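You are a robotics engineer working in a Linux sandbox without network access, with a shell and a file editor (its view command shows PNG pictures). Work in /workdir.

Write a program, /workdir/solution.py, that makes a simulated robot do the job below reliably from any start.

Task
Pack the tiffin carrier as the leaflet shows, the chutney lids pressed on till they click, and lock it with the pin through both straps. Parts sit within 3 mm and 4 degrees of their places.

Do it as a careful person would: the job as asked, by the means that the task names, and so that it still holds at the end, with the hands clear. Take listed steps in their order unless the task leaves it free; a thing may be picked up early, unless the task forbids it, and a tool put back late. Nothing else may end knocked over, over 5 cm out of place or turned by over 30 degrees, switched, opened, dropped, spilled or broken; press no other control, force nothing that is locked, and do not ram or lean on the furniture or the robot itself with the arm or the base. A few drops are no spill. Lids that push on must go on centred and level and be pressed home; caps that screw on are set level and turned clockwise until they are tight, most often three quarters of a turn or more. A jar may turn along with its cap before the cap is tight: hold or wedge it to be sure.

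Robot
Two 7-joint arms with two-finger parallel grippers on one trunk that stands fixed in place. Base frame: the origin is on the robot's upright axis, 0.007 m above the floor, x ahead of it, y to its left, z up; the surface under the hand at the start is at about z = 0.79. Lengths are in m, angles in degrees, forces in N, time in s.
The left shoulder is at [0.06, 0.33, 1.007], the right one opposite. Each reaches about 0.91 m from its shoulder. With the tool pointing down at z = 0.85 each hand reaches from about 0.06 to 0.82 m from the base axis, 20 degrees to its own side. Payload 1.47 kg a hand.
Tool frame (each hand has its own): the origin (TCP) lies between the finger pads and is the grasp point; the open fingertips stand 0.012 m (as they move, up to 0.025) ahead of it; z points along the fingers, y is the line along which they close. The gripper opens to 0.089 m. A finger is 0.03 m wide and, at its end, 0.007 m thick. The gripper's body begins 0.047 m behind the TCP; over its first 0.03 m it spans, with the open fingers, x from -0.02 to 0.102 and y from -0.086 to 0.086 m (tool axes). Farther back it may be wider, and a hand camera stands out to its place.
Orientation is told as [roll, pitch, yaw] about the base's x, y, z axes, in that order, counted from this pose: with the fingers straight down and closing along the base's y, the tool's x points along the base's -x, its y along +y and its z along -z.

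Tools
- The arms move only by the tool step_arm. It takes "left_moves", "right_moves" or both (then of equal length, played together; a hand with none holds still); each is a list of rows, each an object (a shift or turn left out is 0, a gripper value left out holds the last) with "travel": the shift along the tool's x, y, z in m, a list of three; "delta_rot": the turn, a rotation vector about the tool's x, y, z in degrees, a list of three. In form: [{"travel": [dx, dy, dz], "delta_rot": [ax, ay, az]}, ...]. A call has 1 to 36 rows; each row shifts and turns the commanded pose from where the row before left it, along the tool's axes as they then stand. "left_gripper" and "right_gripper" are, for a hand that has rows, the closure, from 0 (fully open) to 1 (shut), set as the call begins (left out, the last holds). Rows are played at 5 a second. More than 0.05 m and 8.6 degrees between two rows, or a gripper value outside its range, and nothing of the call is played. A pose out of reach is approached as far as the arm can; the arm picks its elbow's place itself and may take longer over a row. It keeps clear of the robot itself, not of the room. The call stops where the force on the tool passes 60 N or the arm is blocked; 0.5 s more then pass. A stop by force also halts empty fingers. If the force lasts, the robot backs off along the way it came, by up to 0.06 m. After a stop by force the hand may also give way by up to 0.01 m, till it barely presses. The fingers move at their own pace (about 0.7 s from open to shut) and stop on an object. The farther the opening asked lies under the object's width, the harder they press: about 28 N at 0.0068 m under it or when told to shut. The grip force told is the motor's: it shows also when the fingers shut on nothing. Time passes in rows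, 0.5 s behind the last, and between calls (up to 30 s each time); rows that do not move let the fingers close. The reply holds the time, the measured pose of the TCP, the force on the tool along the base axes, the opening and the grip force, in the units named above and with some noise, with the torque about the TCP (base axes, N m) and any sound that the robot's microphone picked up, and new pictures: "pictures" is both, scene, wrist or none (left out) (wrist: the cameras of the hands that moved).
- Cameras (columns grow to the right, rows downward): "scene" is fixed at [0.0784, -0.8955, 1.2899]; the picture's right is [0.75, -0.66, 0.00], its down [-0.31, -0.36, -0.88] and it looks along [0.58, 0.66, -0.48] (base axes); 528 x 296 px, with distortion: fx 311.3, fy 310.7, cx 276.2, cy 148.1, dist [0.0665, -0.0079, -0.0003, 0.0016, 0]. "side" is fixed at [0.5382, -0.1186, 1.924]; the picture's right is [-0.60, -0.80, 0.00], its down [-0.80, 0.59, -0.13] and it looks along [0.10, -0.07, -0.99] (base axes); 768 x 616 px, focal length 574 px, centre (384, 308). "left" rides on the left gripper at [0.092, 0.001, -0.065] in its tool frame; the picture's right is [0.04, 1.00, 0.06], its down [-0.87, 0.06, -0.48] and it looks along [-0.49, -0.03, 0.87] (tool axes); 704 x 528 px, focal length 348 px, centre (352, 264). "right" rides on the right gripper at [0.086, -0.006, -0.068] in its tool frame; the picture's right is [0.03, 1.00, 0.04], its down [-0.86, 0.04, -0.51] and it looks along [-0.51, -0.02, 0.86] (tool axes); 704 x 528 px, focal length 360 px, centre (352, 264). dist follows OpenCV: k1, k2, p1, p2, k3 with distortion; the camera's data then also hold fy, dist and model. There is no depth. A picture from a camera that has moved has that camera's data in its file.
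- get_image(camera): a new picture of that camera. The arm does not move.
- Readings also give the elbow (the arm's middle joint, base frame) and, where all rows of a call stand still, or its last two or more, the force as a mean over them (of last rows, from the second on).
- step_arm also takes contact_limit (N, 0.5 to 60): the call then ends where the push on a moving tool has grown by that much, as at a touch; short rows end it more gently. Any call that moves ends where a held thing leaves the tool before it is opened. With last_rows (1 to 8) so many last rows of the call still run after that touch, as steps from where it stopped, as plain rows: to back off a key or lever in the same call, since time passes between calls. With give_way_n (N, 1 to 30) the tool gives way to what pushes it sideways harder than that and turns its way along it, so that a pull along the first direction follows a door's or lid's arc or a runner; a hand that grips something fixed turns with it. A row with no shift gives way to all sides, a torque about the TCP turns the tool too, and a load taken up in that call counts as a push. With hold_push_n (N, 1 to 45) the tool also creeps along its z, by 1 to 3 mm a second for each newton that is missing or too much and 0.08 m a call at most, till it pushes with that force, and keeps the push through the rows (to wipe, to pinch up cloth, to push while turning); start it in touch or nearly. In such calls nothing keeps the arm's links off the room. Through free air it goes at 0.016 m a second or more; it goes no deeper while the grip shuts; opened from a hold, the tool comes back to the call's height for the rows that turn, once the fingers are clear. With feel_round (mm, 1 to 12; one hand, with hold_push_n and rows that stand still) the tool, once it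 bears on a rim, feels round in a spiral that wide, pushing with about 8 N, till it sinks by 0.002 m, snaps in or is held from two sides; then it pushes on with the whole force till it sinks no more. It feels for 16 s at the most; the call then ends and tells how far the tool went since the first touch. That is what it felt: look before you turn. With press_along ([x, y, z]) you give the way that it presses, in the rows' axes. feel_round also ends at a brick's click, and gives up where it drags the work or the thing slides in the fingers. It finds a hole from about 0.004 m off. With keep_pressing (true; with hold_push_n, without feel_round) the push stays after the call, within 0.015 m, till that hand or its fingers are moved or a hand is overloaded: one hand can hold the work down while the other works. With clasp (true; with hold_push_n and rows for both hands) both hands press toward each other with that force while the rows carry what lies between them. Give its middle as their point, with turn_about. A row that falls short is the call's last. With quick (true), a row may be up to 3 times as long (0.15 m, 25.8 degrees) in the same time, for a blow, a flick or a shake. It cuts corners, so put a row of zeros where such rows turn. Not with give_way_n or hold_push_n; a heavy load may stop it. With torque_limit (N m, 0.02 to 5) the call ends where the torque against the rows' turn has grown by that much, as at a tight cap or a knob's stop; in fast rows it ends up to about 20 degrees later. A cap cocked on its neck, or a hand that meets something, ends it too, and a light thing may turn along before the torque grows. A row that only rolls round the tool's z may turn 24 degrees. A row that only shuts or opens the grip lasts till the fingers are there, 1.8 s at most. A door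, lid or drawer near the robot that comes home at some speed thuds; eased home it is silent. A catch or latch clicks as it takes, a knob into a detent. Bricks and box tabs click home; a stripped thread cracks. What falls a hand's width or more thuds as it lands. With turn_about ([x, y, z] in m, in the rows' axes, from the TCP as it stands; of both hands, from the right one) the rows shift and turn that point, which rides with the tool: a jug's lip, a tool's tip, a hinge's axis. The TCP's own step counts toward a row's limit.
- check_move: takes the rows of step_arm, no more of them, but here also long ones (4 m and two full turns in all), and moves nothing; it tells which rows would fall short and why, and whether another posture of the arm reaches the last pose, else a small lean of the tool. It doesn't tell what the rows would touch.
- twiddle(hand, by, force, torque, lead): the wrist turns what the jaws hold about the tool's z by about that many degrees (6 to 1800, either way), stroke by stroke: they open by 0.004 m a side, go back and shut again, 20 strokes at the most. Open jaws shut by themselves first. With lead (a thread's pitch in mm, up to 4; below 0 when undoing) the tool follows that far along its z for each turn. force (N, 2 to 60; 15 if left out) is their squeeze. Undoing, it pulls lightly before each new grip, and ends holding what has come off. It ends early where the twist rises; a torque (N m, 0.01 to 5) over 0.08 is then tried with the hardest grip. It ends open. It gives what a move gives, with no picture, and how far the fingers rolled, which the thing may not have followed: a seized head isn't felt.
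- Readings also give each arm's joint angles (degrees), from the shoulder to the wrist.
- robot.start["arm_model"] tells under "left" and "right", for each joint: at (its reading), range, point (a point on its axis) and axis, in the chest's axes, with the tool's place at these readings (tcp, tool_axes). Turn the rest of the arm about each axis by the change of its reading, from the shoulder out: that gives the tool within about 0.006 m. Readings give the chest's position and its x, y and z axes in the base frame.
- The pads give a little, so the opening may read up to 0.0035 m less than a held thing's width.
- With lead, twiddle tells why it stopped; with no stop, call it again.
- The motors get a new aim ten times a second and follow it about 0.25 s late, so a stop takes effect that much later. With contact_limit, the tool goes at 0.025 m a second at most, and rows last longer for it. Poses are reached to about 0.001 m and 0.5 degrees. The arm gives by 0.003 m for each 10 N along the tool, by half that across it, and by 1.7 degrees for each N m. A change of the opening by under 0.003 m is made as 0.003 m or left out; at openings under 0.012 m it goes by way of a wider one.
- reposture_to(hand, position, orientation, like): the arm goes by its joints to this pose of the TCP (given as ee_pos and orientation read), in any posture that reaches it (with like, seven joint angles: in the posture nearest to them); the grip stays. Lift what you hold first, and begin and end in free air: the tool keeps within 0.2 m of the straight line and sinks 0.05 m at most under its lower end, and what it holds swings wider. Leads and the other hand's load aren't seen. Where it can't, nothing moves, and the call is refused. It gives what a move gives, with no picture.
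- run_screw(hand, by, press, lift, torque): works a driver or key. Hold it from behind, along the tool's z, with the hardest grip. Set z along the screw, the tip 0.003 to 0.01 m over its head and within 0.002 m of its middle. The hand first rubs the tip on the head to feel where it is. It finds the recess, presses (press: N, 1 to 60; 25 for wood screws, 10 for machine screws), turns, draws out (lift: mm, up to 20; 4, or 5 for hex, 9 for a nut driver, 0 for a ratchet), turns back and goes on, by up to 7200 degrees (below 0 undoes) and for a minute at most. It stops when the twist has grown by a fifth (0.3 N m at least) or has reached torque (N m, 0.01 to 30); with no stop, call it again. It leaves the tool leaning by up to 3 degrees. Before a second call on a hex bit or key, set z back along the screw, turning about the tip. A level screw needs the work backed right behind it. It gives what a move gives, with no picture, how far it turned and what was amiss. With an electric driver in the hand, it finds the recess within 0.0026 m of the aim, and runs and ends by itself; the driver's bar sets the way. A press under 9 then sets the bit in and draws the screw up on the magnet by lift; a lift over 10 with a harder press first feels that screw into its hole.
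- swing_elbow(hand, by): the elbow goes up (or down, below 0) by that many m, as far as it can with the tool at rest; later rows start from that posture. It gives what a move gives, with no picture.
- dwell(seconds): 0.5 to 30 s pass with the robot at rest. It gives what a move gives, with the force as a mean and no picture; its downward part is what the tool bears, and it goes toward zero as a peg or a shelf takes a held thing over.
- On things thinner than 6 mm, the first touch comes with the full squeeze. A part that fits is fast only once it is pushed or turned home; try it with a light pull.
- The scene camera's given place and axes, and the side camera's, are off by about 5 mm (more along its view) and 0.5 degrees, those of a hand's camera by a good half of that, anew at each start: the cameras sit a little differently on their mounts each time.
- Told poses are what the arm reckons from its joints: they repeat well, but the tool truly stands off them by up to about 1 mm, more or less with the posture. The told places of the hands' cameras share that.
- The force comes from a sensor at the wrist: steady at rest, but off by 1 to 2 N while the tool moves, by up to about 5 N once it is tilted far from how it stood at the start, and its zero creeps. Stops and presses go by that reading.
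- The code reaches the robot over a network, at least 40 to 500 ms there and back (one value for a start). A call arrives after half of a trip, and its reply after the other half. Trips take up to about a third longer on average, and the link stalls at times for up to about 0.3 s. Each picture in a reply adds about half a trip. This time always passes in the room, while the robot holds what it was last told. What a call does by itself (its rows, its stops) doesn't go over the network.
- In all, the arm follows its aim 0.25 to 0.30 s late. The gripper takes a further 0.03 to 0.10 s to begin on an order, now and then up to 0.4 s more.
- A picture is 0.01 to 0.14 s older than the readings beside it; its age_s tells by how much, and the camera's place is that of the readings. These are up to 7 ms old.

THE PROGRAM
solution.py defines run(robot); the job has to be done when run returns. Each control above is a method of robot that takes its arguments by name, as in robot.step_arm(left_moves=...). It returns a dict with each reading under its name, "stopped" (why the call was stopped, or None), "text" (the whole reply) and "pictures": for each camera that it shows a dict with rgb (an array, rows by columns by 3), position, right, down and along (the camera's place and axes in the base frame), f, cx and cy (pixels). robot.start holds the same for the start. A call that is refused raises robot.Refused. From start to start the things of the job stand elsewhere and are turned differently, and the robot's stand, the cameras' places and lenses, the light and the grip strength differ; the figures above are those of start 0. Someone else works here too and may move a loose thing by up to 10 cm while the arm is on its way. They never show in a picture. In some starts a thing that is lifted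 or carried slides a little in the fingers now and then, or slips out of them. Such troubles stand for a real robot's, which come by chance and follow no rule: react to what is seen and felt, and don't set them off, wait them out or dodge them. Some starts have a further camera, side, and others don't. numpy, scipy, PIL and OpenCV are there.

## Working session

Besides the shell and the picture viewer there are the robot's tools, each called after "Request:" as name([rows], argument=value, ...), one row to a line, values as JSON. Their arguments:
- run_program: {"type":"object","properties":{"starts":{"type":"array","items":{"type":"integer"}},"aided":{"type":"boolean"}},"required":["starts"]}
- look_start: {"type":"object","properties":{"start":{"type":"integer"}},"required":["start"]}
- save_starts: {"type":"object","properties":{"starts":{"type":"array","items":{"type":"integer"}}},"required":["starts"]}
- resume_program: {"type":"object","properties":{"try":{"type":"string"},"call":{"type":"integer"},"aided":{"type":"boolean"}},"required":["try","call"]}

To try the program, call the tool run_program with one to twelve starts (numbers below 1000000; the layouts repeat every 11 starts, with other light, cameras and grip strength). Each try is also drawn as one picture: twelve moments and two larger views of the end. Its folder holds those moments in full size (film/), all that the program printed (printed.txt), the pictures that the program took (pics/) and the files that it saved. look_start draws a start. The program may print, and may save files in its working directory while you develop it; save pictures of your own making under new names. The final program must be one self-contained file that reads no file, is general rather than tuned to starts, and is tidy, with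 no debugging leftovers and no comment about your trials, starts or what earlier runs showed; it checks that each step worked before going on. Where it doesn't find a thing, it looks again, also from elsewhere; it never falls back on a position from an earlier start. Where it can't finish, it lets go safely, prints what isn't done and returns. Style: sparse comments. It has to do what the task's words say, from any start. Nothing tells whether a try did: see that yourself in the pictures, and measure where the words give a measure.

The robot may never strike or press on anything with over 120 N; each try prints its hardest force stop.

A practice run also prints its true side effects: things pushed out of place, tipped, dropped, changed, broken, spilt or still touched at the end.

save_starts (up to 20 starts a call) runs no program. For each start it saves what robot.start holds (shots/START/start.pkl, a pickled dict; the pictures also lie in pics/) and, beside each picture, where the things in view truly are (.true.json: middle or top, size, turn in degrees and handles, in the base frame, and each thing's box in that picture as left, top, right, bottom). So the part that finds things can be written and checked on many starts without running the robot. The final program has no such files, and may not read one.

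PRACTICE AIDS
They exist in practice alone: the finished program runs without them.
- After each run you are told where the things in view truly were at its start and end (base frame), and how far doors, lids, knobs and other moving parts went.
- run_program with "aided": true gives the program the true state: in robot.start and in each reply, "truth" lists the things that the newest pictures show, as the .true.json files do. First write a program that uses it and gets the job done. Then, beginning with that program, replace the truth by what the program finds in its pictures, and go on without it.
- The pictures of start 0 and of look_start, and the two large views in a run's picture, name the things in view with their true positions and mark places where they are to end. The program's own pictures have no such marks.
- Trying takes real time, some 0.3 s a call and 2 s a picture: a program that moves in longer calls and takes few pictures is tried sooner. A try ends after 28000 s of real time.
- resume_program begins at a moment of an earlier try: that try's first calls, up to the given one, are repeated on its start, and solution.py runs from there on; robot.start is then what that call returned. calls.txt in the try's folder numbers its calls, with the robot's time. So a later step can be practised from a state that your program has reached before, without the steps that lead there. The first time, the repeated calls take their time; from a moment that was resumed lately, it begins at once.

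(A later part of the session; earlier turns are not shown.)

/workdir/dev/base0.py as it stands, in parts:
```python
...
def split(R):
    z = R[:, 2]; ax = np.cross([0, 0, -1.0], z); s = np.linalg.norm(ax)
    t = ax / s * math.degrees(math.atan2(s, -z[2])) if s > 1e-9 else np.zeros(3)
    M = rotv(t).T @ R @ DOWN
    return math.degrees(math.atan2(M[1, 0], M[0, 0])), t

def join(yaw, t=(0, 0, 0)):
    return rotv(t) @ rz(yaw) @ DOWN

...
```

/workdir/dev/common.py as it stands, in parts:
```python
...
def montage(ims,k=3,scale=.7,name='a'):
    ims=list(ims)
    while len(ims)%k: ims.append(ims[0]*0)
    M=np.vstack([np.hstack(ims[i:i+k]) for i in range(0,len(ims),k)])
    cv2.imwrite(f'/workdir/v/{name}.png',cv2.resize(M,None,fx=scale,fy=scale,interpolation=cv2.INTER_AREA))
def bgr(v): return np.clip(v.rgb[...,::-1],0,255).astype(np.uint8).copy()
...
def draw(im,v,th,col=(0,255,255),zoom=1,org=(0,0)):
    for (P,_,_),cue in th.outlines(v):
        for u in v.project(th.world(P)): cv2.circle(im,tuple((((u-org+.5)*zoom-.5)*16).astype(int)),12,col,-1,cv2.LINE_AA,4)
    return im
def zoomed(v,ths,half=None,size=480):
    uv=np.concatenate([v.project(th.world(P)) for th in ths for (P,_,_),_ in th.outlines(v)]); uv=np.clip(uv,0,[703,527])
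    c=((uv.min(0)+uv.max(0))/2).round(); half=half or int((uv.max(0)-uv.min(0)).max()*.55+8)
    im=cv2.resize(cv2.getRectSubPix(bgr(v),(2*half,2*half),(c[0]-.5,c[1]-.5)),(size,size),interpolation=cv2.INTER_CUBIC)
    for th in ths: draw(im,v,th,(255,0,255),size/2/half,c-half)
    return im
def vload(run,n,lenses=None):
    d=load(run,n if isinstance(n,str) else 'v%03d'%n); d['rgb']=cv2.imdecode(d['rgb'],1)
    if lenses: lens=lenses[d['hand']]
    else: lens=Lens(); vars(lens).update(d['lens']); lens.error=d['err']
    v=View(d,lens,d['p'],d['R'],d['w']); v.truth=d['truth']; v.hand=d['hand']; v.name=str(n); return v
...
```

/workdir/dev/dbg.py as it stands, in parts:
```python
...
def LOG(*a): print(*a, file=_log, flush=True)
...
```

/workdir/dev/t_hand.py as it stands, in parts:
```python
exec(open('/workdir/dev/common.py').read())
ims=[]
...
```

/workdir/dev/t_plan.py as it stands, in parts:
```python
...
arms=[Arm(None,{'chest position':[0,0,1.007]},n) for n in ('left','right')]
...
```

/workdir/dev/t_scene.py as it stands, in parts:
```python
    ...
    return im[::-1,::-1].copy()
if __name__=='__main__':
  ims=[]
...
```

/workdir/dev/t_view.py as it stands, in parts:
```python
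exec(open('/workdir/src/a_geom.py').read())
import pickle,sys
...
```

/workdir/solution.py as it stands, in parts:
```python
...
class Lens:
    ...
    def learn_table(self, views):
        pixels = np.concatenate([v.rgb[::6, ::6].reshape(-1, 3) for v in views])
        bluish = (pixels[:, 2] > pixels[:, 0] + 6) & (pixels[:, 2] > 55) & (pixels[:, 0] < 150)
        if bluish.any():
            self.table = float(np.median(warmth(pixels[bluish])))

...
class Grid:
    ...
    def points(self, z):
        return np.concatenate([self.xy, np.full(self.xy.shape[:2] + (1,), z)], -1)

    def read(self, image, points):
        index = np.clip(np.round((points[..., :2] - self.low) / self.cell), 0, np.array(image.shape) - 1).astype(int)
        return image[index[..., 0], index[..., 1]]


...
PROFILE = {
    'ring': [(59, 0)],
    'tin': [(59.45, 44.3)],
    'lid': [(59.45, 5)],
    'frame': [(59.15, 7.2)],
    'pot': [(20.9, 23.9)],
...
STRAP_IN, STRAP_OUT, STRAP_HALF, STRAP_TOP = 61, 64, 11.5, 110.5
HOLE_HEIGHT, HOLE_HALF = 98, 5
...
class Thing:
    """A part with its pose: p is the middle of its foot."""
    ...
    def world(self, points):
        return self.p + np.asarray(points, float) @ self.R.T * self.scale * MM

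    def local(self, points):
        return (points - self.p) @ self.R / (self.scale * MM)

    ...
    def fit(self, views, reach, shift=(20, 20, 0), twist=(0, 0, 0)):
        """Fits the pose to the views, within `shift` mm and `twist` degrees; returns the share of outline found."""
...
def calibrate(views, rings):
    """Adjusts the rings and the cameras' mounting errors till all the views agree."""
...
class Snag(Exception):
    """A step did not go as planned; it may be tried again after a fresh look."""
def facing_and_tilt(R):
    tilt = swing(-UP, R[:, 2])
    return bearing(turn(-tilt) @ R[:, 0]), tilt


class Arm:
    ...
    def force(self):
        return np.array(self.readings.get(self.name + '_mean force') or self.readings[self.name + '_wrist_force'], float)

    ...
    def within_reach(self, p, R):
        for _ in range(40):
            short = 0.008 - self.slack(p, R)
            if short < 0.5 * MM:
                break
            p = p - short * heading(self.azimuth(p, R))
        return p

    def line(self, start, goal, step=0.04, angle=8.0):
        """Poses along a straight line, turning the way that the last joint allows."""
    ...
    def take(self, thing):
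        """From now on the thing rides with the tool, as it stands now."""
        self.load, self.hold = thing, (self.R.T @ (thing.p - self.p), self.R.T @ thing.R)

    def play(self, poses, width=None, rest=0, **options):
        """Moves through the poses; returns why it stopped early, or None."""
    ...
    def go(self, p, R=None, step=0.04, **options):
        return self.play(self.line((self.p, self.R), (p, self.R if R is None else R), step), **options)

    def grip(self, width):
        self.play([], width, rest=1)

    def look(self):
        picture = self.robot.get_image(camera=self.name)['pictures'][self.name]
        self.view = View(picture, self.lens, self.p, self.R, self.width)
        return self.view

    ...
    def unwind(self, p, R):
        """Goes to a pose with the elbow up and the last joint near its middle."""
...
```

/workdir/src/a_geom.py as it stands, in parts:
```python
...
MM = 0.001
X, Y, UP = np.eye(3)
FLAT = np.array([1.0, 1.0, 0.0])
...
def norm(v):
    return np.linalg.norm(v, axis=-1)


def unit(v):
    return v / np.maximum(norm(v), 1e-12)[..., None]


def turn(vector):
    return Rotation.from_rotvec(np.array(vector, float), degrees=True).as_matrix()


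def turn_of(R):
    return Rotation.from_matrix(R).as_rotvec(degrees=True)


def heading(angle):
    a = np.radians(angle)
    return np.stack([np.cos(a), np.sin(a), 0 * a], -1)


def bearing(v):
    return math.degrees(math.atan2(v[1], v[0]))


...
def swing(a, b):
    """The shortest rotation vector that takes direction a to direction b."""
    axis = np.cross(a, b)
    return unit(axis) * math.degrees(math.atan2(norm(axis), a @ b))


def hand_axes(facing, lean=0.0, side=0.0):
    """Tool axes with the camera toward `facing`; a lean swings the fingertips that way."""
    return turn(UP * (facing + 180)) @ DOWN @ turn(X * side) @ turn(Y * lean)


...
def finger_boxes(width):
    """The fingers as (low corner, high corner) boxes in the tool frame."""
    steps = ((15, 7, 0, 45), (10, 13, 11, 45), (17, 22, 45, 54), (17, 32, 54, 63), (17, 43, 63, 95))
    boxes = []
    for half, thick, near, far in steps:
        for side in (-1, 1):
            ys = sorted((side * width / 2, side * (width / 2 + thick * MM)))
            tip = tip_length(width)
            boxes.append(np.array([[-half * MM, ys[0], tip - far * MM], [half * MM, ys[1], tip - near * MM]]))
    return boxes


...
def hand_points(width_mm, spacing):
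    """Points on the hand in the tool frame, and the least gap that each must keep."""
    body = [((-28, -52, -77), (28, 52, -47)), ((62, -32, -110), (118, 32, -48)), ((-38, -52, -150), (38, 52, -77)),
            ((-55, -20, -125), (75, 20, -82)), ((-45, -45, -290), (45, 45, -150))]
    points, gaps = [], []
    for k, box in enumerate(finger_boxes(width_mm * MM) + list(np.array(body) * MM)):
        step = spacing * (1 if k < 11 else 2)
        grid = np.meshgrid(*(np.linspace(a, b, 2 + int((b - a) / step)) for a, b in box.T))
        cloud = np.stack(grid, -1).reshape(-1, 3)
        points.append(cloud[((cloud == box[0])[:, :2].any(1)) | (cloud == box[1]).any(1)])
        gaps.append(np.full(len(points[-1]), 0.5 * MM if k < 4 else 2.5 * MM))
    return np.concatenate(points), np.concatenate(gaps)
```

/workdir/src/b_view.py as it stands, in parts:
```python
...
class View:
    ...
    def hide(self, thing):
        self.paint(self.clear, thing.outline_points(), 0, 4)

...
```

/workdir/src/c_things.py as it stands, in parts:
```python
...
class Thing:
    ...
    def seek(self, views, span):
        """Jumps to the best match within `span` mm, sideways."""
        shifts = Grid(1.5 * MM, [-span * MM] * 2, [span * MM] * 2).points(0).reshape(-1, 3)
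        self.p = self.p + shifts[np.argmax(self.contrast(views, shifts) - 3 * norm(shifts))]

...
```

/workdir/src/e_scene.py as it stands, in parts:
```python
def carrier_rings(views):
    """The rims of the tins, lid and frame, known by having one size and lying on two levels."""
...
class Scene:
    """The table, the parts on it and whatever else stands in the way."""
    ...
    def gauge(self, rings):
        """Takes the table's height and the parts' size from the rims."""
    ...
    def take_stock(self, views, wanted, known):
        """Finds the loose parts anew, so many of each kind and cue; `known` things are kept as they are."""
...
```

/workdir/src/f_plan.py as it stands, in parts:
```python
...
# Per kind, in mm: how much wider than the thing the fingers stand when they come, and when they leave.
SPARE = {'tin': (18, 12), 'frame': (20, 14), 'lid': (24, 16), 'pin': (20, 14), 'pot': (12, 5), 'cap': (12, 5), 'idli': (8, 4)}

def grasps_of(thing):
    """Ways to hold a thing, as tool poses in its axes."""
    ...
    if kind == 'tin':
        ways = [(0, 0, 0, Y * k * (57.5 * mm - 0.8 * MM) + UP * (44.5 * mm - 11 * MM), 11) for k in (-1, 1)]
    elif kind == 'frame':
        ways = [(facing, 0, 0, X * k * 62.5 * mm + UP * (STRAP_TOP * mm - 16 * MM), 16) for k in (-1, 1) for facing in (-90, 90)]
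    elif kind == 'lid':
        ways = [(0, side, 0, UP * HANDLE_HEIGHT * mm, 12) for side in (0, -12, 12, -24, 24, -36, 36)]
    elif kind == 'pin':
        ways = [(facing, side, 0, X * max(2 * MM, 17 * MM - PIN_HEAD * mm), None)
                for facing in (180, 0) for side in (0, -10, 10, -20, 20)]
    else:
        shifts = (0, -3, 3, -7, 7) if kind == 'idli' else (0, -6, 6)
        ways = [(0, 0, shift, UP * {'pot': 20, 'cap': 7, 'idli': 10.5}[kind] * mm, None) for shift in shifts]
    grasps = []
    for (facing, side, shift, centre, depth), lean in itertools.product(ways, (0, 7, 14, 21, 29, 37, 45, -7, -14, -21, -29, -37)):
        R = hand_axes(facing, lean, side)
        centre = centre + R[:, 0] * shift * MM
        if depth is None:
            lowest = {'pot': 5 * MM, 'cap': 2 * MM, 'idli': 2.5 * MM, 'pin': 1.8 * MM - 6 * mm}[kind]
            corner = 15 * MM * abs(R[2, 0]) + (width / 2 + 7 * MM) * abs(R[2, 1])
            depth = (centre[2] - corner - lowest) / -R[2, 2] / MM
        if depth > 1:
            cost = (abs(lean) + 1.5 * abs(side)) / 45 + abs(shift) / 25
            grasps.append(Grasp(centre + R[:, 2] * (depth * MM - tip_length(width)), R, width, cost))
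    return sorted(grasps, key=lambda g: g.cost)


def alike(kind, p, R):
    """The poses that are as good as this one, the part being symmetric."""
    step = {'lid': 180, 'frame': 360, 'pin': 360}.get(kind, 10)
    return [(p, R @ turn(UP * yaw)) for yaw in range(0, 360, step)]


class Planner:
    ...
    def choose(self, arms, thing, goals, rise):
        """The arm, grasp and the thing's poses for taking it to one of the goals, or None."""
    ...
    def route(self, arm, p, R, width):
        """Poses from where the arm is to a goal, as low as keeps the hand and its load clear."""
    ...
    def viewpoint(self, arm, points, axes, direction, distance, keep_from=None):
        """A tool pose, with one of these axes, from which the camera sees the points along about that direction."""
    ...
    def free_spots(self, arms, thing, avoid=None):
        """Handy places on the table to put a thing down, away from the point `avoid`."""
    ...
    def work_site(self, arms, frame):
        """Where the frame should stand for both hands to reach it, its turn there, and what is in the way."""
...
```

View /workdir/v/a.png

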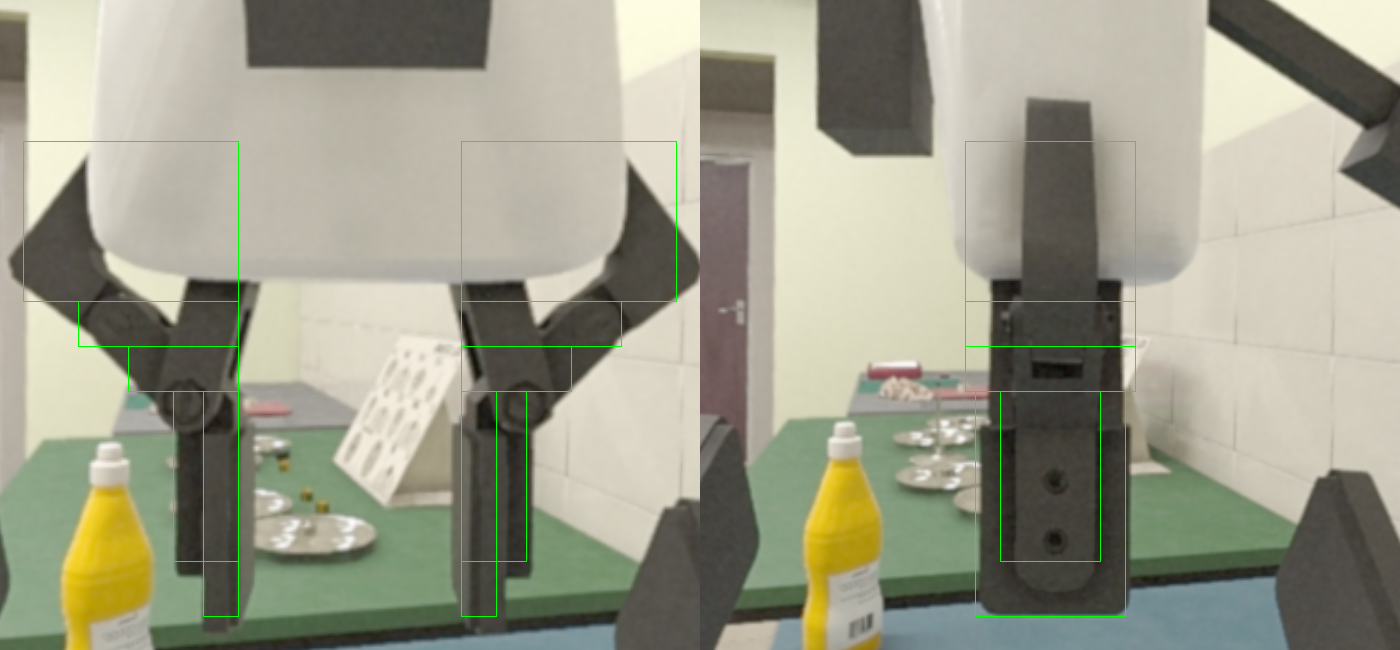

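```bash
cd /workdir && python - <<'E'
s=open('src/a_geom.py').read()
s=s.replace("    steps = ((15, 7, 0, 45), (10, 13, 11, 45), (17, 22, 45, 54), (17, 32, 54, 63), (17, 43, 63, 95))\n",
"    steps = [(15, 7, 0, 38), (8, 13, 7, 44), (13, 13, 38, 70), (9, 44, 69, 95)]\n    steps += [(9, up - 27, up, up + 5) for up in range(44, 69, 5)]\n")
s=s.replace("((-28, -52, -77), (28, 52, -47))","((-25, -50, -77), (25, 50, -47))").replace("k < 11","k < 19")
open('src/a_geom.py','w').write(s)
s=open('src/f_plan.py').read()
s=s.replace("'pot': 5 * MM","'pot': 8 * MM").replace("'idli': (8, 4)","'idli': (7, 4)").replace("(0, -3, 3, -7, 7)","(0, -3, 3, -6, 6, -9, 9)").replace("(0, -10, 10, -20, 20)","(0, -10, 10, -20, 20, -30, 30)")
s=s.replace("        if depth > 1:","        if depth > (-2.5 if kind == 'pin' else 1):")
open('src/f_plan.py','w').write(s)
E
cat > src/g_job.py <<'E'


# Where the leaflet puts things, in mm at scale 1: x runs to the right-hand strap, y away from the reader.
TIN_FEET, TIN_FLOOR, LID_FOOT, CAP_FOOT = (4.4, 44.0), 4.0, 84.5, 17.0
IDLI_PLACES = [heading(a) * 28 for a in (90, 210, 330)]
POT_PLACES = {'red': Y * 26.5, 'green': -Y * 26.5}
PIN_GAP = 3.7
PARTS = {('frame', 'solid'): 1, ('tin', 'solid'): 2, ('lid', 'solid'): 1, ('dish', 'solid'): 1, ('pot', 'red'): 1,
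         ('pot', 'green'): 1, ('cap', 'solid'): 2, ('pin', 'solid'): 1, ('idli', 'solid'): 3}
SURVEY = ((0.44, 0.52, 1.22, 0, 46), (0.66, 0.38, 1.2, 0, 24), (0.62, 0.06, 1.2, -15, 27), (0.45, 0.16, 1.22, -10, 46))


class Hands:
    """Looking, picking up and putting down."""

    def __init__(self, robot):
        readings = dict(robot.start)
        self.arms = [Arm(robot, readings, name) for name in ('left', 'right')]
        self.scene = Scene()
        self.planner = Planner(self.scene)

    def other(self, arm):
        return self.arms[arm is self.arms[0]]

    @staticmethod
    def rest_pose(arm):
        return np.array([0.40, 0.46 * arm.side, 1.22]), hand_axes(15 * arm.side, 20)

    def travel(self, arm, p, R, width=None):
        if self.scene.things:
            poses = self.planner.route(arm, p, R, width or arm.width)
        else:
            poses = arm.line((arm.p, arm.R), (p, R))
        stopped = arm.play(poses, width, rest=1)
        if stopped or norm(arm.p - p) > 0.012:
            raise Snag('the %s arm did not get there: %s' % (arm.name, stopped or 'out of reach'))

    def withdraw(self, arm):
        if norm(arm.p - self.rest_pose(arm)[0]) > 0.02:
            self.travel(arm, *self.rest_pose(arm))

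    def get_ready(self):
        for arm in self.arms:
            arm.play([(arm.p * FLAT + UP * max(1.14, arm.p[2]), arm.R)])
        for arm in sorted(self.arms, key=lambda a: -a.side * a.p[1]):
            arm.unwind(*self.rest_pose(arm))

    def sweep(self, offset=0.0):
        """Pictures of the whole table from both hands."""
        views = []
        for arm in self.arms:
            self.withdraw(self.other(arm))
            for x, y, z, facing, lean in SURVEY:
                R = hand_axes(facing * arm.side, lean)
                self.travel(arm, arm.within_reach(np.array([x - offset, (y + offset) * arm.side, z]), R), R, 0.014)
                views.append(arm.look())
            arm.lens.learn_table(views[-len(SURVEY):])
        return views

    def learn_cameras(self, views):
        """Finds how the cameras truly sit, by looking at the rims from all sides."""
        rings = carrier_rings(views)
        self.scene.gauge(rings)
        self.scene.take_stock(views, PARTS, [])
        closer = []
        for arm in self.arms[::-1]:
            self.withdraw(self.other(arm))
            ring = min(rings, key=lambda r: norm(r.p - arm.shoulder))
            rim = ring.world(heading(np.arange(0, 360, 15)) * 59)
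            for facing, lean in ((-130, -5), (-45, 30), (50, 0), (135, 25)):
                axes = [hand_axes(bearing(ring.p - arm.shoulder) + facing, lean - less) for less in (0, 15, 30)]
                self.travel(arm, *self.planner.viewpoint(arm, rim, axes, axes[0] @ unit(UP - 0.4 * X), 0.27))
                closer.append(arm.look())
        calibrate(views + closer, rings)
        self.scene.gauge(rings)

    def view_of(self, arm, points, direction=-UP, distance=0.22, **options):
        """Moves the arm's camera to where it sees the points, and looks."""
        toward = bearing(points.mean(0) - arm.shoulder)
        axes = [arm.R] + [hand_axes(toward + a, lean) for a in range(-150, 151, 30) for lean in (-20, 0, 15, 30, 45)]
        self.travel(arm, *self.planner.viewpoint(arm, points, axes, direction, distance, **options))
        return arm.look()

    def refit(self, thing, view):
        """Corrects the place of a thing that should be about where it was last seen."""
        twin = copy.copy(thing)
        twin.seek([view], 14)
        if twin.fit([view], 3, twist=(0, 0, 10 * (thing.kind in BOXES))) < 0.5:
            return False
        thing.p, thing.R = twin.p, twin.R
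        return True

    def pick(self, thing, plan):
        arm, grasp, (_, axes), _ = plan
        axes = thing.R.T @ axes
        opening = grasp.width + SPARE[thing.kind][thing.packed] * MM
        self.withdraw(self.other(arm))

        def pose(rise=0.0):
            return thing.p + thing.R @ axes @ grasp.p + UP * rise, thing.R @ axes @ grasp.R

        p, R = pose(0.11 if thing.kind in ('tin', 'lid') else 0.08)
        self.travel(arm, arm.within_reach(p, R), R, opening)
        if not self.refit(thing, arm.look()):
            raise Snag('the %s is not where it was' % thing.kind)
        self.travel(arm, *pose(min(thing.hull[:, 2].max(), 0.035) + 0.01))
        if arm.go(*pose(), contact_limit=4) and arm.p[2] > pose()[0][2] + 2.5 * MM:
            raise Snag('the fingers met something at the %s' % thing.kind)
        arm.go(*pose())
        if thing.kind == 'idli':
            arm.grip(grasp.width - 3 * MM)
            held = arm.squeeze > 0.6
        else:
            arm.grip(grasp.width - 6 * MM if thing.kind == 'pot' else 0)
            held = -min(4 * MM, 0.6 * grasp.width) < arm.width - grasp.width < 3 * MM
        if not held:
            raise Snag('the fingers missed the %s' % thing.kind)
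        thing.R = thing.R @ axes
        arm.take(thing)
        self.travel(arm, arm.p + UP * 0.012, arm.R)
        return arm

    def check_load(self, arm):
        """Looks at how the load sits in the fingers; returns the view, with the load masked."""
        view, load = arm.look(), arm.load
        twin = copy.copy(load)
        if load.kind in ('cap', 'idli'):
            twin.cue = 'any'
        large = load.kind in ('tin', 'lid', 'frame', 'pin')
        share = twin.fit([view], 5 if large else 3, (6, 6, 3), (4, 4, 3 * (load.kind in BOXES)))
        if share < 0.35:
            raise Snag('the %s is not in the hand' % load.kind)
        load.p, load.R = twin.p, twin.R
        arm.take(load)
        view.hide(load)
        return view

    @staticmethod
    def holding_at(arm, p, R, rise=0.0):
        """The tool pose that puts the load at this pose."""
        axes = R @ arm.hold[1].T
        return p - axes @ arm.hold[0] + UP * rise, axes

    def lower(self, arm, p, R):
        """Lets the load down to a pose till it bears; returns how far above it stopped."""
        limit = 4 if arm.load.kind in ('tin', 'lid', 'frame') else 2.5
        p, R = self.holding_at(arm, p, R)
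        near = p + UP * (0.014 if arm.load.kind == 'cap' else 0.009)
        if not arm.go(near, R, contact_limit=4):
            arm.go(near, R)
            arm.go(p - UP * (0.5 if arm.load.kind == 'idli' else 5) * MM, R, step=1.5 * MM, contact_limit=limit)
        return arm.p[2] - p[2]

    def let_go(self, arm):
        load, arm.load = arm.load, None
        arm.grip(grasps_of(load)[0].width + SPARE[load.kind][1] * MM)
        arm.go(arm.within_reach(arm.p + UP * 0.045, arm.R), step=0.015)

    def move(self, thing, goals):
        """Takes a thing to one of these poses on the table."""
        plan = self.planner.choose(self.arms, thing, goals, 0.03)
        if plan is None:
            return False
        arm, goal = self.pick(thing, plan), plan[3]
        self.travel(arm, *self.holding_at(arm, *goal, 0.03))
        self.check_load(arm)
        if self.lower(arm, *goal) > 8 * MM:
            raise Snag('something is under the %s' % thing.kind)
        self.let_go(arm)
        thing.p, thing.R = goal
        return True

    def set_aside(self, thing, avoid):
        spots = self.planner.free_spots(self.arms, thing, avoid)
        if not self.move(thing, [(p * FLAT + UP * thing.p[2], turn(UP * yaw) @ thing.R) for p in spots for yaw in range(0, 360, 20)]):
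            raise Snag('the %s cannot be got at' % thing.kind)


class Packer(Hands):
    """The leaflet's steps."""

    def __init__(self, robot):
        super().__init__(robot)
        self.frame = None

    def packed(self, *kinds):
        return sorted((t for t in self.scene.things if t.packed and (t.kind in kinds or not kinds)), key=lambda t: t.p[2])

    def loose(self, kind, cue=None):
        found = [t for t in self.scene.all(kind) if not t.packed and cue in (None, t.cue)]
        if not found:
            raise Snag('no %s is to be seen' % kind)
        return found

    def prepare(self):
        self.get_ready()
        views = self.sweep()
        self.learn_cameras(views)
        self.scene.take_stock(views, PARTS, [])

    def bring_frame(self):
        frame = self.loose('frame')[0]
        site, yaw, in_the_way = self.planner.work_site(self.arms, frame)
        for thing in in_the_way:
            self.set_aside(thing, site)
        if not self.move(frame, [(site, turn(UP * yaw))]):
            raise Snag('the frame cannot be got at')
        self.frame, frame.packed = frame, True

    def top(self):
        return self.packed('frame', 'tin', 'lid')[-1]

    def carrier_points(self):
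        top = self.top()
        radius, height = PROFILE[top.kind][0]
        straps = [[x * STRAP_OUT, y * STRAP_HALF, z] for x in (-1, 1) for y in (-1, 1) for z in (HOLE_HEIGHT, STRAP_TOP)]
        return np.r_[top.world(heading(np.arange(0, 360, 20)) * radius + UP * height), self.frame.world(straps)]

    def locate_carrier(self, view):
        top = self.top()
        before = top.p
        if not self.refit(top, view):
            raise Snag('the carrier is not where it was')
        for thing in self.packed():
            if thing is not top:
                thing.p = thing.p + top.p - before
        if self.frame.fit([view], 3, (4, 4, 0), (0, 0, 6)) < 0.4:
            raise Snag('the carrier has turned')

    def fetch(self, things, place, rise):
        """Brings one of the things to hover `rise` above its place, which is told anew as the carrier is seen."""
        for thing in things:
            plan = self.planner.choose(self.arms, thing, alike(thing.kind, *place()), rise)
            if plan:
                break
        else:
            self.set_aside(things[0], self.frame.p)
            raise Snag('the %s had to be moved first' % things[0].kind)
        axes = place()[1].T @ plan[3][1]
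        arm = self.pick(thing, plan)
        thing.packed = False

        def goal():
            p, R = place()
            return p, R @ axes

        R = self.holding_at(arm, *goal())[1]
        self.travel(arm, *self.planner.viewpoint(arm, self.carrier_points(), [R], -UP, 0.2 * self.scene.scale))
        self.locate_carrier(self.check_load(arm))
        self.travel(arm, *self.holding_at(arm, *goal(), rise))
        self.check_load(arm)
        self.travel(arm, *self.holding_at(arm, *goal(), rise))
        return arm, goal

    def place_at(self, point, yaw=0):
        return lambda: (self.frame.world(point), self.frame.R @ turn(UP * yaw))

    def leave(self, arm, pose):
        """Lets go of a packed part and looks at it; returns how far it is from its place."""
        thing = arm.load
        self.let_go(arm)
        (thing.p, thing.R), thing.packed = pose, True
        if thing.kind in ('tin', 'lid'):
            self.frame.filled = self.frame.local(thing.p)[2] + PROFILE[thing.kind][0][1]
        if thing.kind in ('cap', 'idli'):
            thing.cue = 'any'
        place = self.frame.local(pose[0])
        view = self.view_of(arm, self.carrier_points(), distance=0.19 * self.scene.scale)
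        self.locate_carrier(view)
        thing.fit([view], 4, (8, 8, 0))
        return self.frame.local(thing.p) - place

    def pack(self, kind, cue, point, rise, yaw=0):
        mm = self.scene.scale * MM
        arm, goal = self.fetch(sorted(self.loose(kind, cue), key=lambda t: norm(t.p - self.frame.p)), self.place_at(point, yaw), rise * mm)
        self.lower(arm, *goal())
        self.leave(arm, goal())

    def cap_pot(self, cue):
        mm = self.scene.scale * MM
        pot = next(t for t in self.packed('pot') if t.cue == cue)
        arm, goal = self.fetch(self.loose('cap'), lambda: (pot.p + UP * CAP_FOOT * mm, self.frame.R), 0.075)
        pot.fit([arm.view], 3, (8, 8, 0))
        self.travel(arm, *self.holding_at(arm, *goal(), 0.04))
        arm.heard = ''
        self.lower(arm, *goal())
        p = self.holding_at(arm, *goal())[0]
        for _ in range(20):
            if arm.heard or arm.force[2] > 45:
                break
            arm.go(p * FLAT + UP * (arm.p[2] - 2.5 * MM))
        while arm.force[2] > 2:
            arm.go(p * FLAT + UP * (arm.p[2] + min(5, arm.force[2] / 1.5) * MM))
        self.leave(arm, goal())
E
cat > dev/dbg2.py <<'E'


_N = dict(tin='tiffin tin', lid='tiffin lid', frame='tiffin frame', cap='chutney pot lid', idli='idli', pin='locking pin', red='tomato chutney pot', green='mint chutney pot', dish='steel idli dish')
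_H = dict(tin=22.25, lid=23, frame=55.25, cap=5.35, idli=9.85, pot=12, dish=9.6)
def _vs(t, v):
    if not getattr(v, 'truth', None) or t.kind == 'ring': return ''
    c = t.world([-72.5, 0, 0] if t.kind == 'pin' else [0, 0, _H[t.kind]])
    T = [u for u in v.truth if u['name'] == _N.get(t.kind) or (t.kind == 'pot' and u['name'].endswith('pot'))]
    if not T: return 'no truth'
    u = min(T, key=lambda u: norm(np.array(u['centre']) - c))
    return 'TRUTH d %s tilt %.1f/%s' % (((c - u['centre']) * 1e3).round(1), norm(swing(UP, t.R[:, 2])), u['tilt'])
_fit = Thing.fit
def _dfit(self, views, *a, **k):
    p, R = self.p, self.R; r = _fit(self, views, *a, **k)
    if len(views) < 3: LOG('    fit', self.kind, self.cue, '%.2f' % r, 'moved', ((self.p - p) * 1e3).round(1), turn_of(self.R @ R.T).round(1), _vs(self, views[-1]))
    _pk.dump(([v.name for v in views], dict(vars(self)), p, R, a, k), _fits); _fits.flush()
    return r
Thing.fit = _dfit; _fits = open('fits.pkl', 'wb')
def _show(x):
    if isinstance(x, Thing): return x.kind
    if isinstance(x, Arm): return x.name
    if isinstance(x, Grasp): return 'tilt%.0f' % norm(facing_and_tilt(x.R)[1])
    if isinstance(x, (tuple, list)): return '(' + ' '.join(map(_show, x[:3])) + ')'
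    if isinstance(x, np.ndarray): return str(x.round(4)) if x.ndim == 1 else ''
    if isinstance(x, float): return '%.4f' % x
    return str(x) if isinstance(x, (str, int, Exception)) else ''
def _trace(cls, name):
    f = getattr(cls, name)
    def g(self, *a, **k):
        LOG('>', name, '[%d]' % _n[1], *map(_show, a))
        try: r = f(self, *a, **k)
        except Snag as e:
            LOG('< SNAG', name, e); raise
        if _show(r): LOG('<', name, _show(r))
        return r
    setattr(cls, name, g)
for _c in (Hands, Packer):
    for _k, _f in list(vars(_c).items()):
        if callable(_f) and not isinstance(_f, staticmethod) and _k not in ('__init__', 'other', 'travel', 'withdraw', 'packed', 'loose', 'top', 'carrier_points', 'place_at', 'refit', 'view_of', 'check_load', 'locate_carrier', 'steps', 'middle', 'off_place'): _trace(_c, _k)
def SAVE(job):
    _pk.dump((dict(vars(job.scene), things=[vars(t) for t in job.scene.things], grid=None), [vars(a.lens) for a in job.arms]), open('state%d.pkl' % _n[1], 'wb')); LOG('STATE', _n[1])
E
cat > dev/e6.py <<'E'

def run(robot):
    job = Packer(robot); t0 = _time.time()
    job.prepare(); LOG(job.scene.z, job.scene.scale, [a.lens.error for a in job.arms]); SAVE(job)
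    job.bring_frame(); SAVE(job)
    job.pack('tin', None, UP * 4.4, 116)
    for p in IDLI_PLACES: job.pack('idli', None, p + UP * 8.4, 55)
    job.pack('tin', None, UP * 44, 77); SAVE(job)
    for c, p in POT_PLACES.items(): job.pack('pot', c, p + UP * 48, 55)
    SAVE(job)
    for c in POT_PLACES: job.cap_pot(c)
    SAVE(job)
    job.pack('lid', None, UP * 84.5, 36, 90); SAVE(job)
E
python dev/t_plan.py 0 2 3 6 10 | grep -o "^[0-9]* \|idli [^|]*\|pin .*" | tr '\n' ' '; cat src/[a-g]_*.py dev/dbg.py dev/dbg2.py dev/e6.py > solution.py
```

```text
0  idli l0 10/111 3/74  idli r29 20/13 0/50  idli NONE  pin r0 35/76 8/120 2  idli l7 1/245 3/47  idli l14 6/185 3/58  idli l14 15/232 3/91  pin r20 27/44 5/212 3  idli l7 6/163 3/48  idli l7 13/165 2/93  idli l7 12/117 2/98  pin r0 35/112 6/122 6  idli l7 3/169 2/56  idli l14 9/100 2/66  idli NONE  pin r0 35/66 5/138 10  idli l7 6/138 4/53  idli l14 6/63 4/60  idli l14 5/109 2/99  pin r10 32/54 5/184 
```

Request:
run_program(starts=[4], aided=true)

```text
start 4: the program crashed; ended at 124 s after 49 calls; force stops 0; side effects: tiffin tin is still touched; picture: runs/009_start4/film.png
truly, at the start (base frame, m): tiffin frame middle [0.753, -0.176, 0.769], turned -128.0 degrees; tiffin tin middle [0.592, -0.011, 0.733], turned 169.0 degrees; tiffin tin middle [0.575, -0.238, 0.733], turned -175.0 degrees; idli middle [0.773, 0.207, 0.723], turned 17.0 degrees; idli middle [0.684, 0.241, 0.723], turned 97.0 degrees; idli middle [0.705, 0.183, 0.723], turned -104.0 degrees; mint chutney pot middle [0.61, -0.404, 0.722], turned 178.0 degrees; tomato chutney pot middle [0.627, -0.473, 0.722], turned 167.0 degrees; tiffin lid middle [0.76, 0.014, 0.734], turned -72.0 degrees; locking pin middle [0.725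, -0.43, 0.714], turned -58.0 degrees; chutney pot lid middle [0.477, -0.396, 0.714], turned 169.0 degrees; chutney pot lid middle [0.527, -0.483, 0.714], turned 166.0 degrees; cream cleaner middle [0.485, -0.674, 0.813], turned 62.0 degrees
truly, at the end (base frame, m): tiffin frame middle [0.753, -0.176, 0.769], turned -128.0 degrees; tiffin tin middle [0.658, 0.379, 0.76], turned 131.0 degrees; tiffin tin middle [0.575, -0.238, 0.733], turned -175.0 degrees; idli middle [0.773, 0.207, 0.723], turned 17.0 degrees; idli middle [0.684, 0.241, 0.723], turned 97.0 degrees; idli middle [0.705, 0.183, 0.723], turned -104.0 degrees; mint chutney pot middle [0.61, -0.404, 0.722], turned 178.0 degrees; tomato chutney pot middle [0.627, -0.473, 0.722], turned 167.0 degrees; tiffin lid middle [0.76, 0.014, 0.734], turned -72.0 degrees; locking pin middle [0.725, -0.43, 0.714], turned -58.0 degrees; chutney pot lid middle [0.477, -0.396, 0.714], turned 169.0 degrees; chutney pot lid middle [0.527, -0.483, 0.714], turned 166.0 degrees; steel idli dish middle [0.723, 0.214, 0.719], turned -166.0 degrees
Traceback (most recent call last):
  File "solution.py", line 1333, in run
    job.bring_frame(); SAVE(job)
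    ~~~~~~~~~~~~~~~^^
  File "solution.py", line 1318, in g
    try: r = f(self, *a, **k)
             ~^^^^^^^^^^^^^^^
  File "solution.py", line 1175, in bring_frame
    self.set_aside(thing, site)
    ~~~~~~~~~~~~~~^^^^^^^^^^^^^
  File "solution.py", line 1318, in g
    try: r = f(self, *a, **k)
             ~^^^^^^^^^^^^^^^
  File "solution.py", line 1145, in set_aside
    if not self.move(thing, [(p * FLAT + UP * thing.p[2], turn(UP * yaw) @ thing.R) for p in spots for yaw in range(0, 360, 20)]):
           ~~~~~~~~~^^^^^^^^^^^^^^^^^^^^^^^^^^^^^^^^^^^^^^^^^^^^^^^^^^^^^^^^^^^^^^^^^^^^^^^^^^^^^^^^^^^^^^^^^^^^^^^^^^^^^^^^^^^^^
  File "solution.py", line 1318, in g
    try: r = f(self, *a, **k)
             ~^^^^^^^^^^^^^^^
  File "solution.py", line 1136, in move
    self.check_load(arm)
    ~~~~~~~~~~~~~~~^^^^^
  File "solution.py", line 1102, in check_load
    raise Snag('the %s is not in the hand' % load.kind)
<run_path>.Snag: the tin is not in the hand
```

```bash
cd /workdir && tail -32 runs/009_start4/log.txt | cut -c1-170 && cat > dev/f.py <<'E'
# usage: f.py run view[:kind] ...   overlays of the logged fits (magenta result, yellow prior)
exec(open('/workdir/dev/common.py').read())
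def fits_of(run):
    F=[]
    with open(f'/workdir/runs/{run}/fits.pkl','rb') as f:
        try:
            while 1:
                names,d,p,R,a,k=pickle.load(f); t=Thing(d['kind'],d['p'],d['scale']); vars(t).update(d); F.append((names,t,p,R,a,k))
        except EOFError: pass
    return F
if __name__=='__main__':
  ims=[]; run=None
  for arg in sys.argv[1:]:
    if 'start' in arg: run=arg; F=fits_of(run); continue
    n,*kind=arg.split(':'); v=vload(run,int(n)); fs=[f for f in F if len(f[0])<3 and 'v%03d'%int(n) in f[0] and (not kind or f[1].kind in kind)]
    if kind: im=zoomed(v,[f[1] for f in fs],size=528); im=np.hstack([im,im[:,:176]*0])
    else:
        im=bgr(v)
        for _,t,p,R,_,_ in fs:
            o=copy.copy(t); o.p,o.R=p,R; draw(im,v,o); draw(im,v,t,(255,0,255))
    cv2.putText(im,n,(5,25),0,.9,(0,255,255),2); ims.append(im)
  n=len(ims)
  if all(':' in a or 'start' in a for a in sys.argv[1:]): montage([i[:,:528] for i in ims],min(n,4) if n!=6 else 3,.66 if n>2 else 1)
  else: montage(ims,*((1,1) if n==1 else (2,1) if n==2 else (2,.85) if n<=4 else (3,.66) if n<=6 else (4,.5)))
E
python dev/f.py 009_start4 16 17
```

```text
  [28] t68 r n19 [ 0.6312 -0.2854  0.9271] err [0.  0.6 0.5] 0.5 F [ 0.31 -0.09 -0.12] w 13.9/0.0 q7 -139   
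  [29] look v011 right
  [31] t77 r n38 [ 0.4014 -0.4608  1.2194] err [ 1.4 -0.8 -0.6] 0.4 F [ 0.1  -0.34  0.16] w 13.9/0.1 q7 -18   
  [33] t86 l n36 [ 0.5841 -0.0182  0.9384] err [1.9 0.9 0. ] 0.4 F [ 0.08 -0.14  0.39] w 13.6/0.1 q7 -126   
  [34] look v012 left
  [35] t90 l n18 [0.5794 0.0836 0.9303] err [0.2 0.4 0.2] 0.3 F [ 0.13 -0.25  0.44] w 13.6/0.0 q7 -68   
  [36] look v013 left
  [37] t95 l n19 [ 0.5839 -0.0061  0.9385] err [ 0.4  0.2 -0.1] 0.3 F [-0.01 -0.07  0.19] w 13.6/0.1 q7 43   
  [38] look v014 left
  [39] t100 l n17 [ 0.5925 -0.0474  0.9339] err [-0.1  0.1 -0.2] 0.2 F [ 0.06 -0.04  0.13] w 13.6/0.1 q7 130   
  [40] look v015 left
0.7086129753509589 1.09124732767351 [array([-0.0014, -0.0038, -0.0067, -0.0027, -0.0042,  0.0019]), array([ 0.0034, -0.0002, -0.0007, -0.0055,  0.0045,  0.0026])]
STATE 40
> bring_frame [40]
> set_aside [40] tin [0.6    0.     0.7086]
> move [40] tin (([0.66   0.38   0.7086] ) ([0.66   0.38   0.7086] ) ([0.66   0.38   0.7086] ))
> pick [40] tin (left tilt0 ([ 0.5927 -0.0118  0.7086] ))
  [41] t111 l n20 [ 0.5927 -0.0737  0.8698] err [-0.  0. -0.] 0.2 F [ 0.16 -0.08  0.11] w 23.5/0.1 q7 31   
  [42] look v016 left
    fit tin solid 0.80 moved [-0.9 -0.4  0. ] [0. 0. 0.] TRUTH d [ 0.8 -1.7 -0.1] tilt 0.0/0
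  [43] t113 l n6 [ 0.5926 -0.0751  0.8049] err [-0.2 -0.5  0.1] 0.3 F [ 0.01 -0.26 -0.02] w 23.5/0.2 q7 30   
  [44] t115 l n2 [ 0.5936 -0.0741  0.7595] err [ 0.8  0.5 -0.3] 0.5 F [ 0.2 -0.1  0.2] w 23.5/0.1 q7 29 4  
  [45] t116 l n1 [ 0.5929 -0.0746  0.7606] err [0.1 0.  0.8] 0.6 F [0.1 0.1 0.2] w 23.5/0.0 q7 28   
  [46] t118 l n0 [ 0.5927 -0.0746  0.7605]  F [0.26 0.15 0.2 ] w 4.8/26.0 q7 28   
  [47] t119 l n3 [ 0.5929 -0.075   0.7724] err [ 0.2 -0.4 -0.1] 0.1 F [ 0.03  0.06 -0.93] w 4.8/27.1 q7 28   
< pick left
  [48] t124 l n21 [0.6192 0.3322 0.7921] err [-0.9 -0.4  1.6] 0.5 F [ 0.21 -0.07 -1.36] w 4.4/26.3 q7 -48   
  [49] look v017 left
    fit tin solid 0.00 moved [0. 0. 0.] [0. 0. 0.] TRUTH d [0.9 0.9 4.8] tilt 0.4/0
< SNAG move the tin is not in the hand
< SNAG set_aside the tin is not in the hand
< SNAG bring_frame the tin is not in the hand
```

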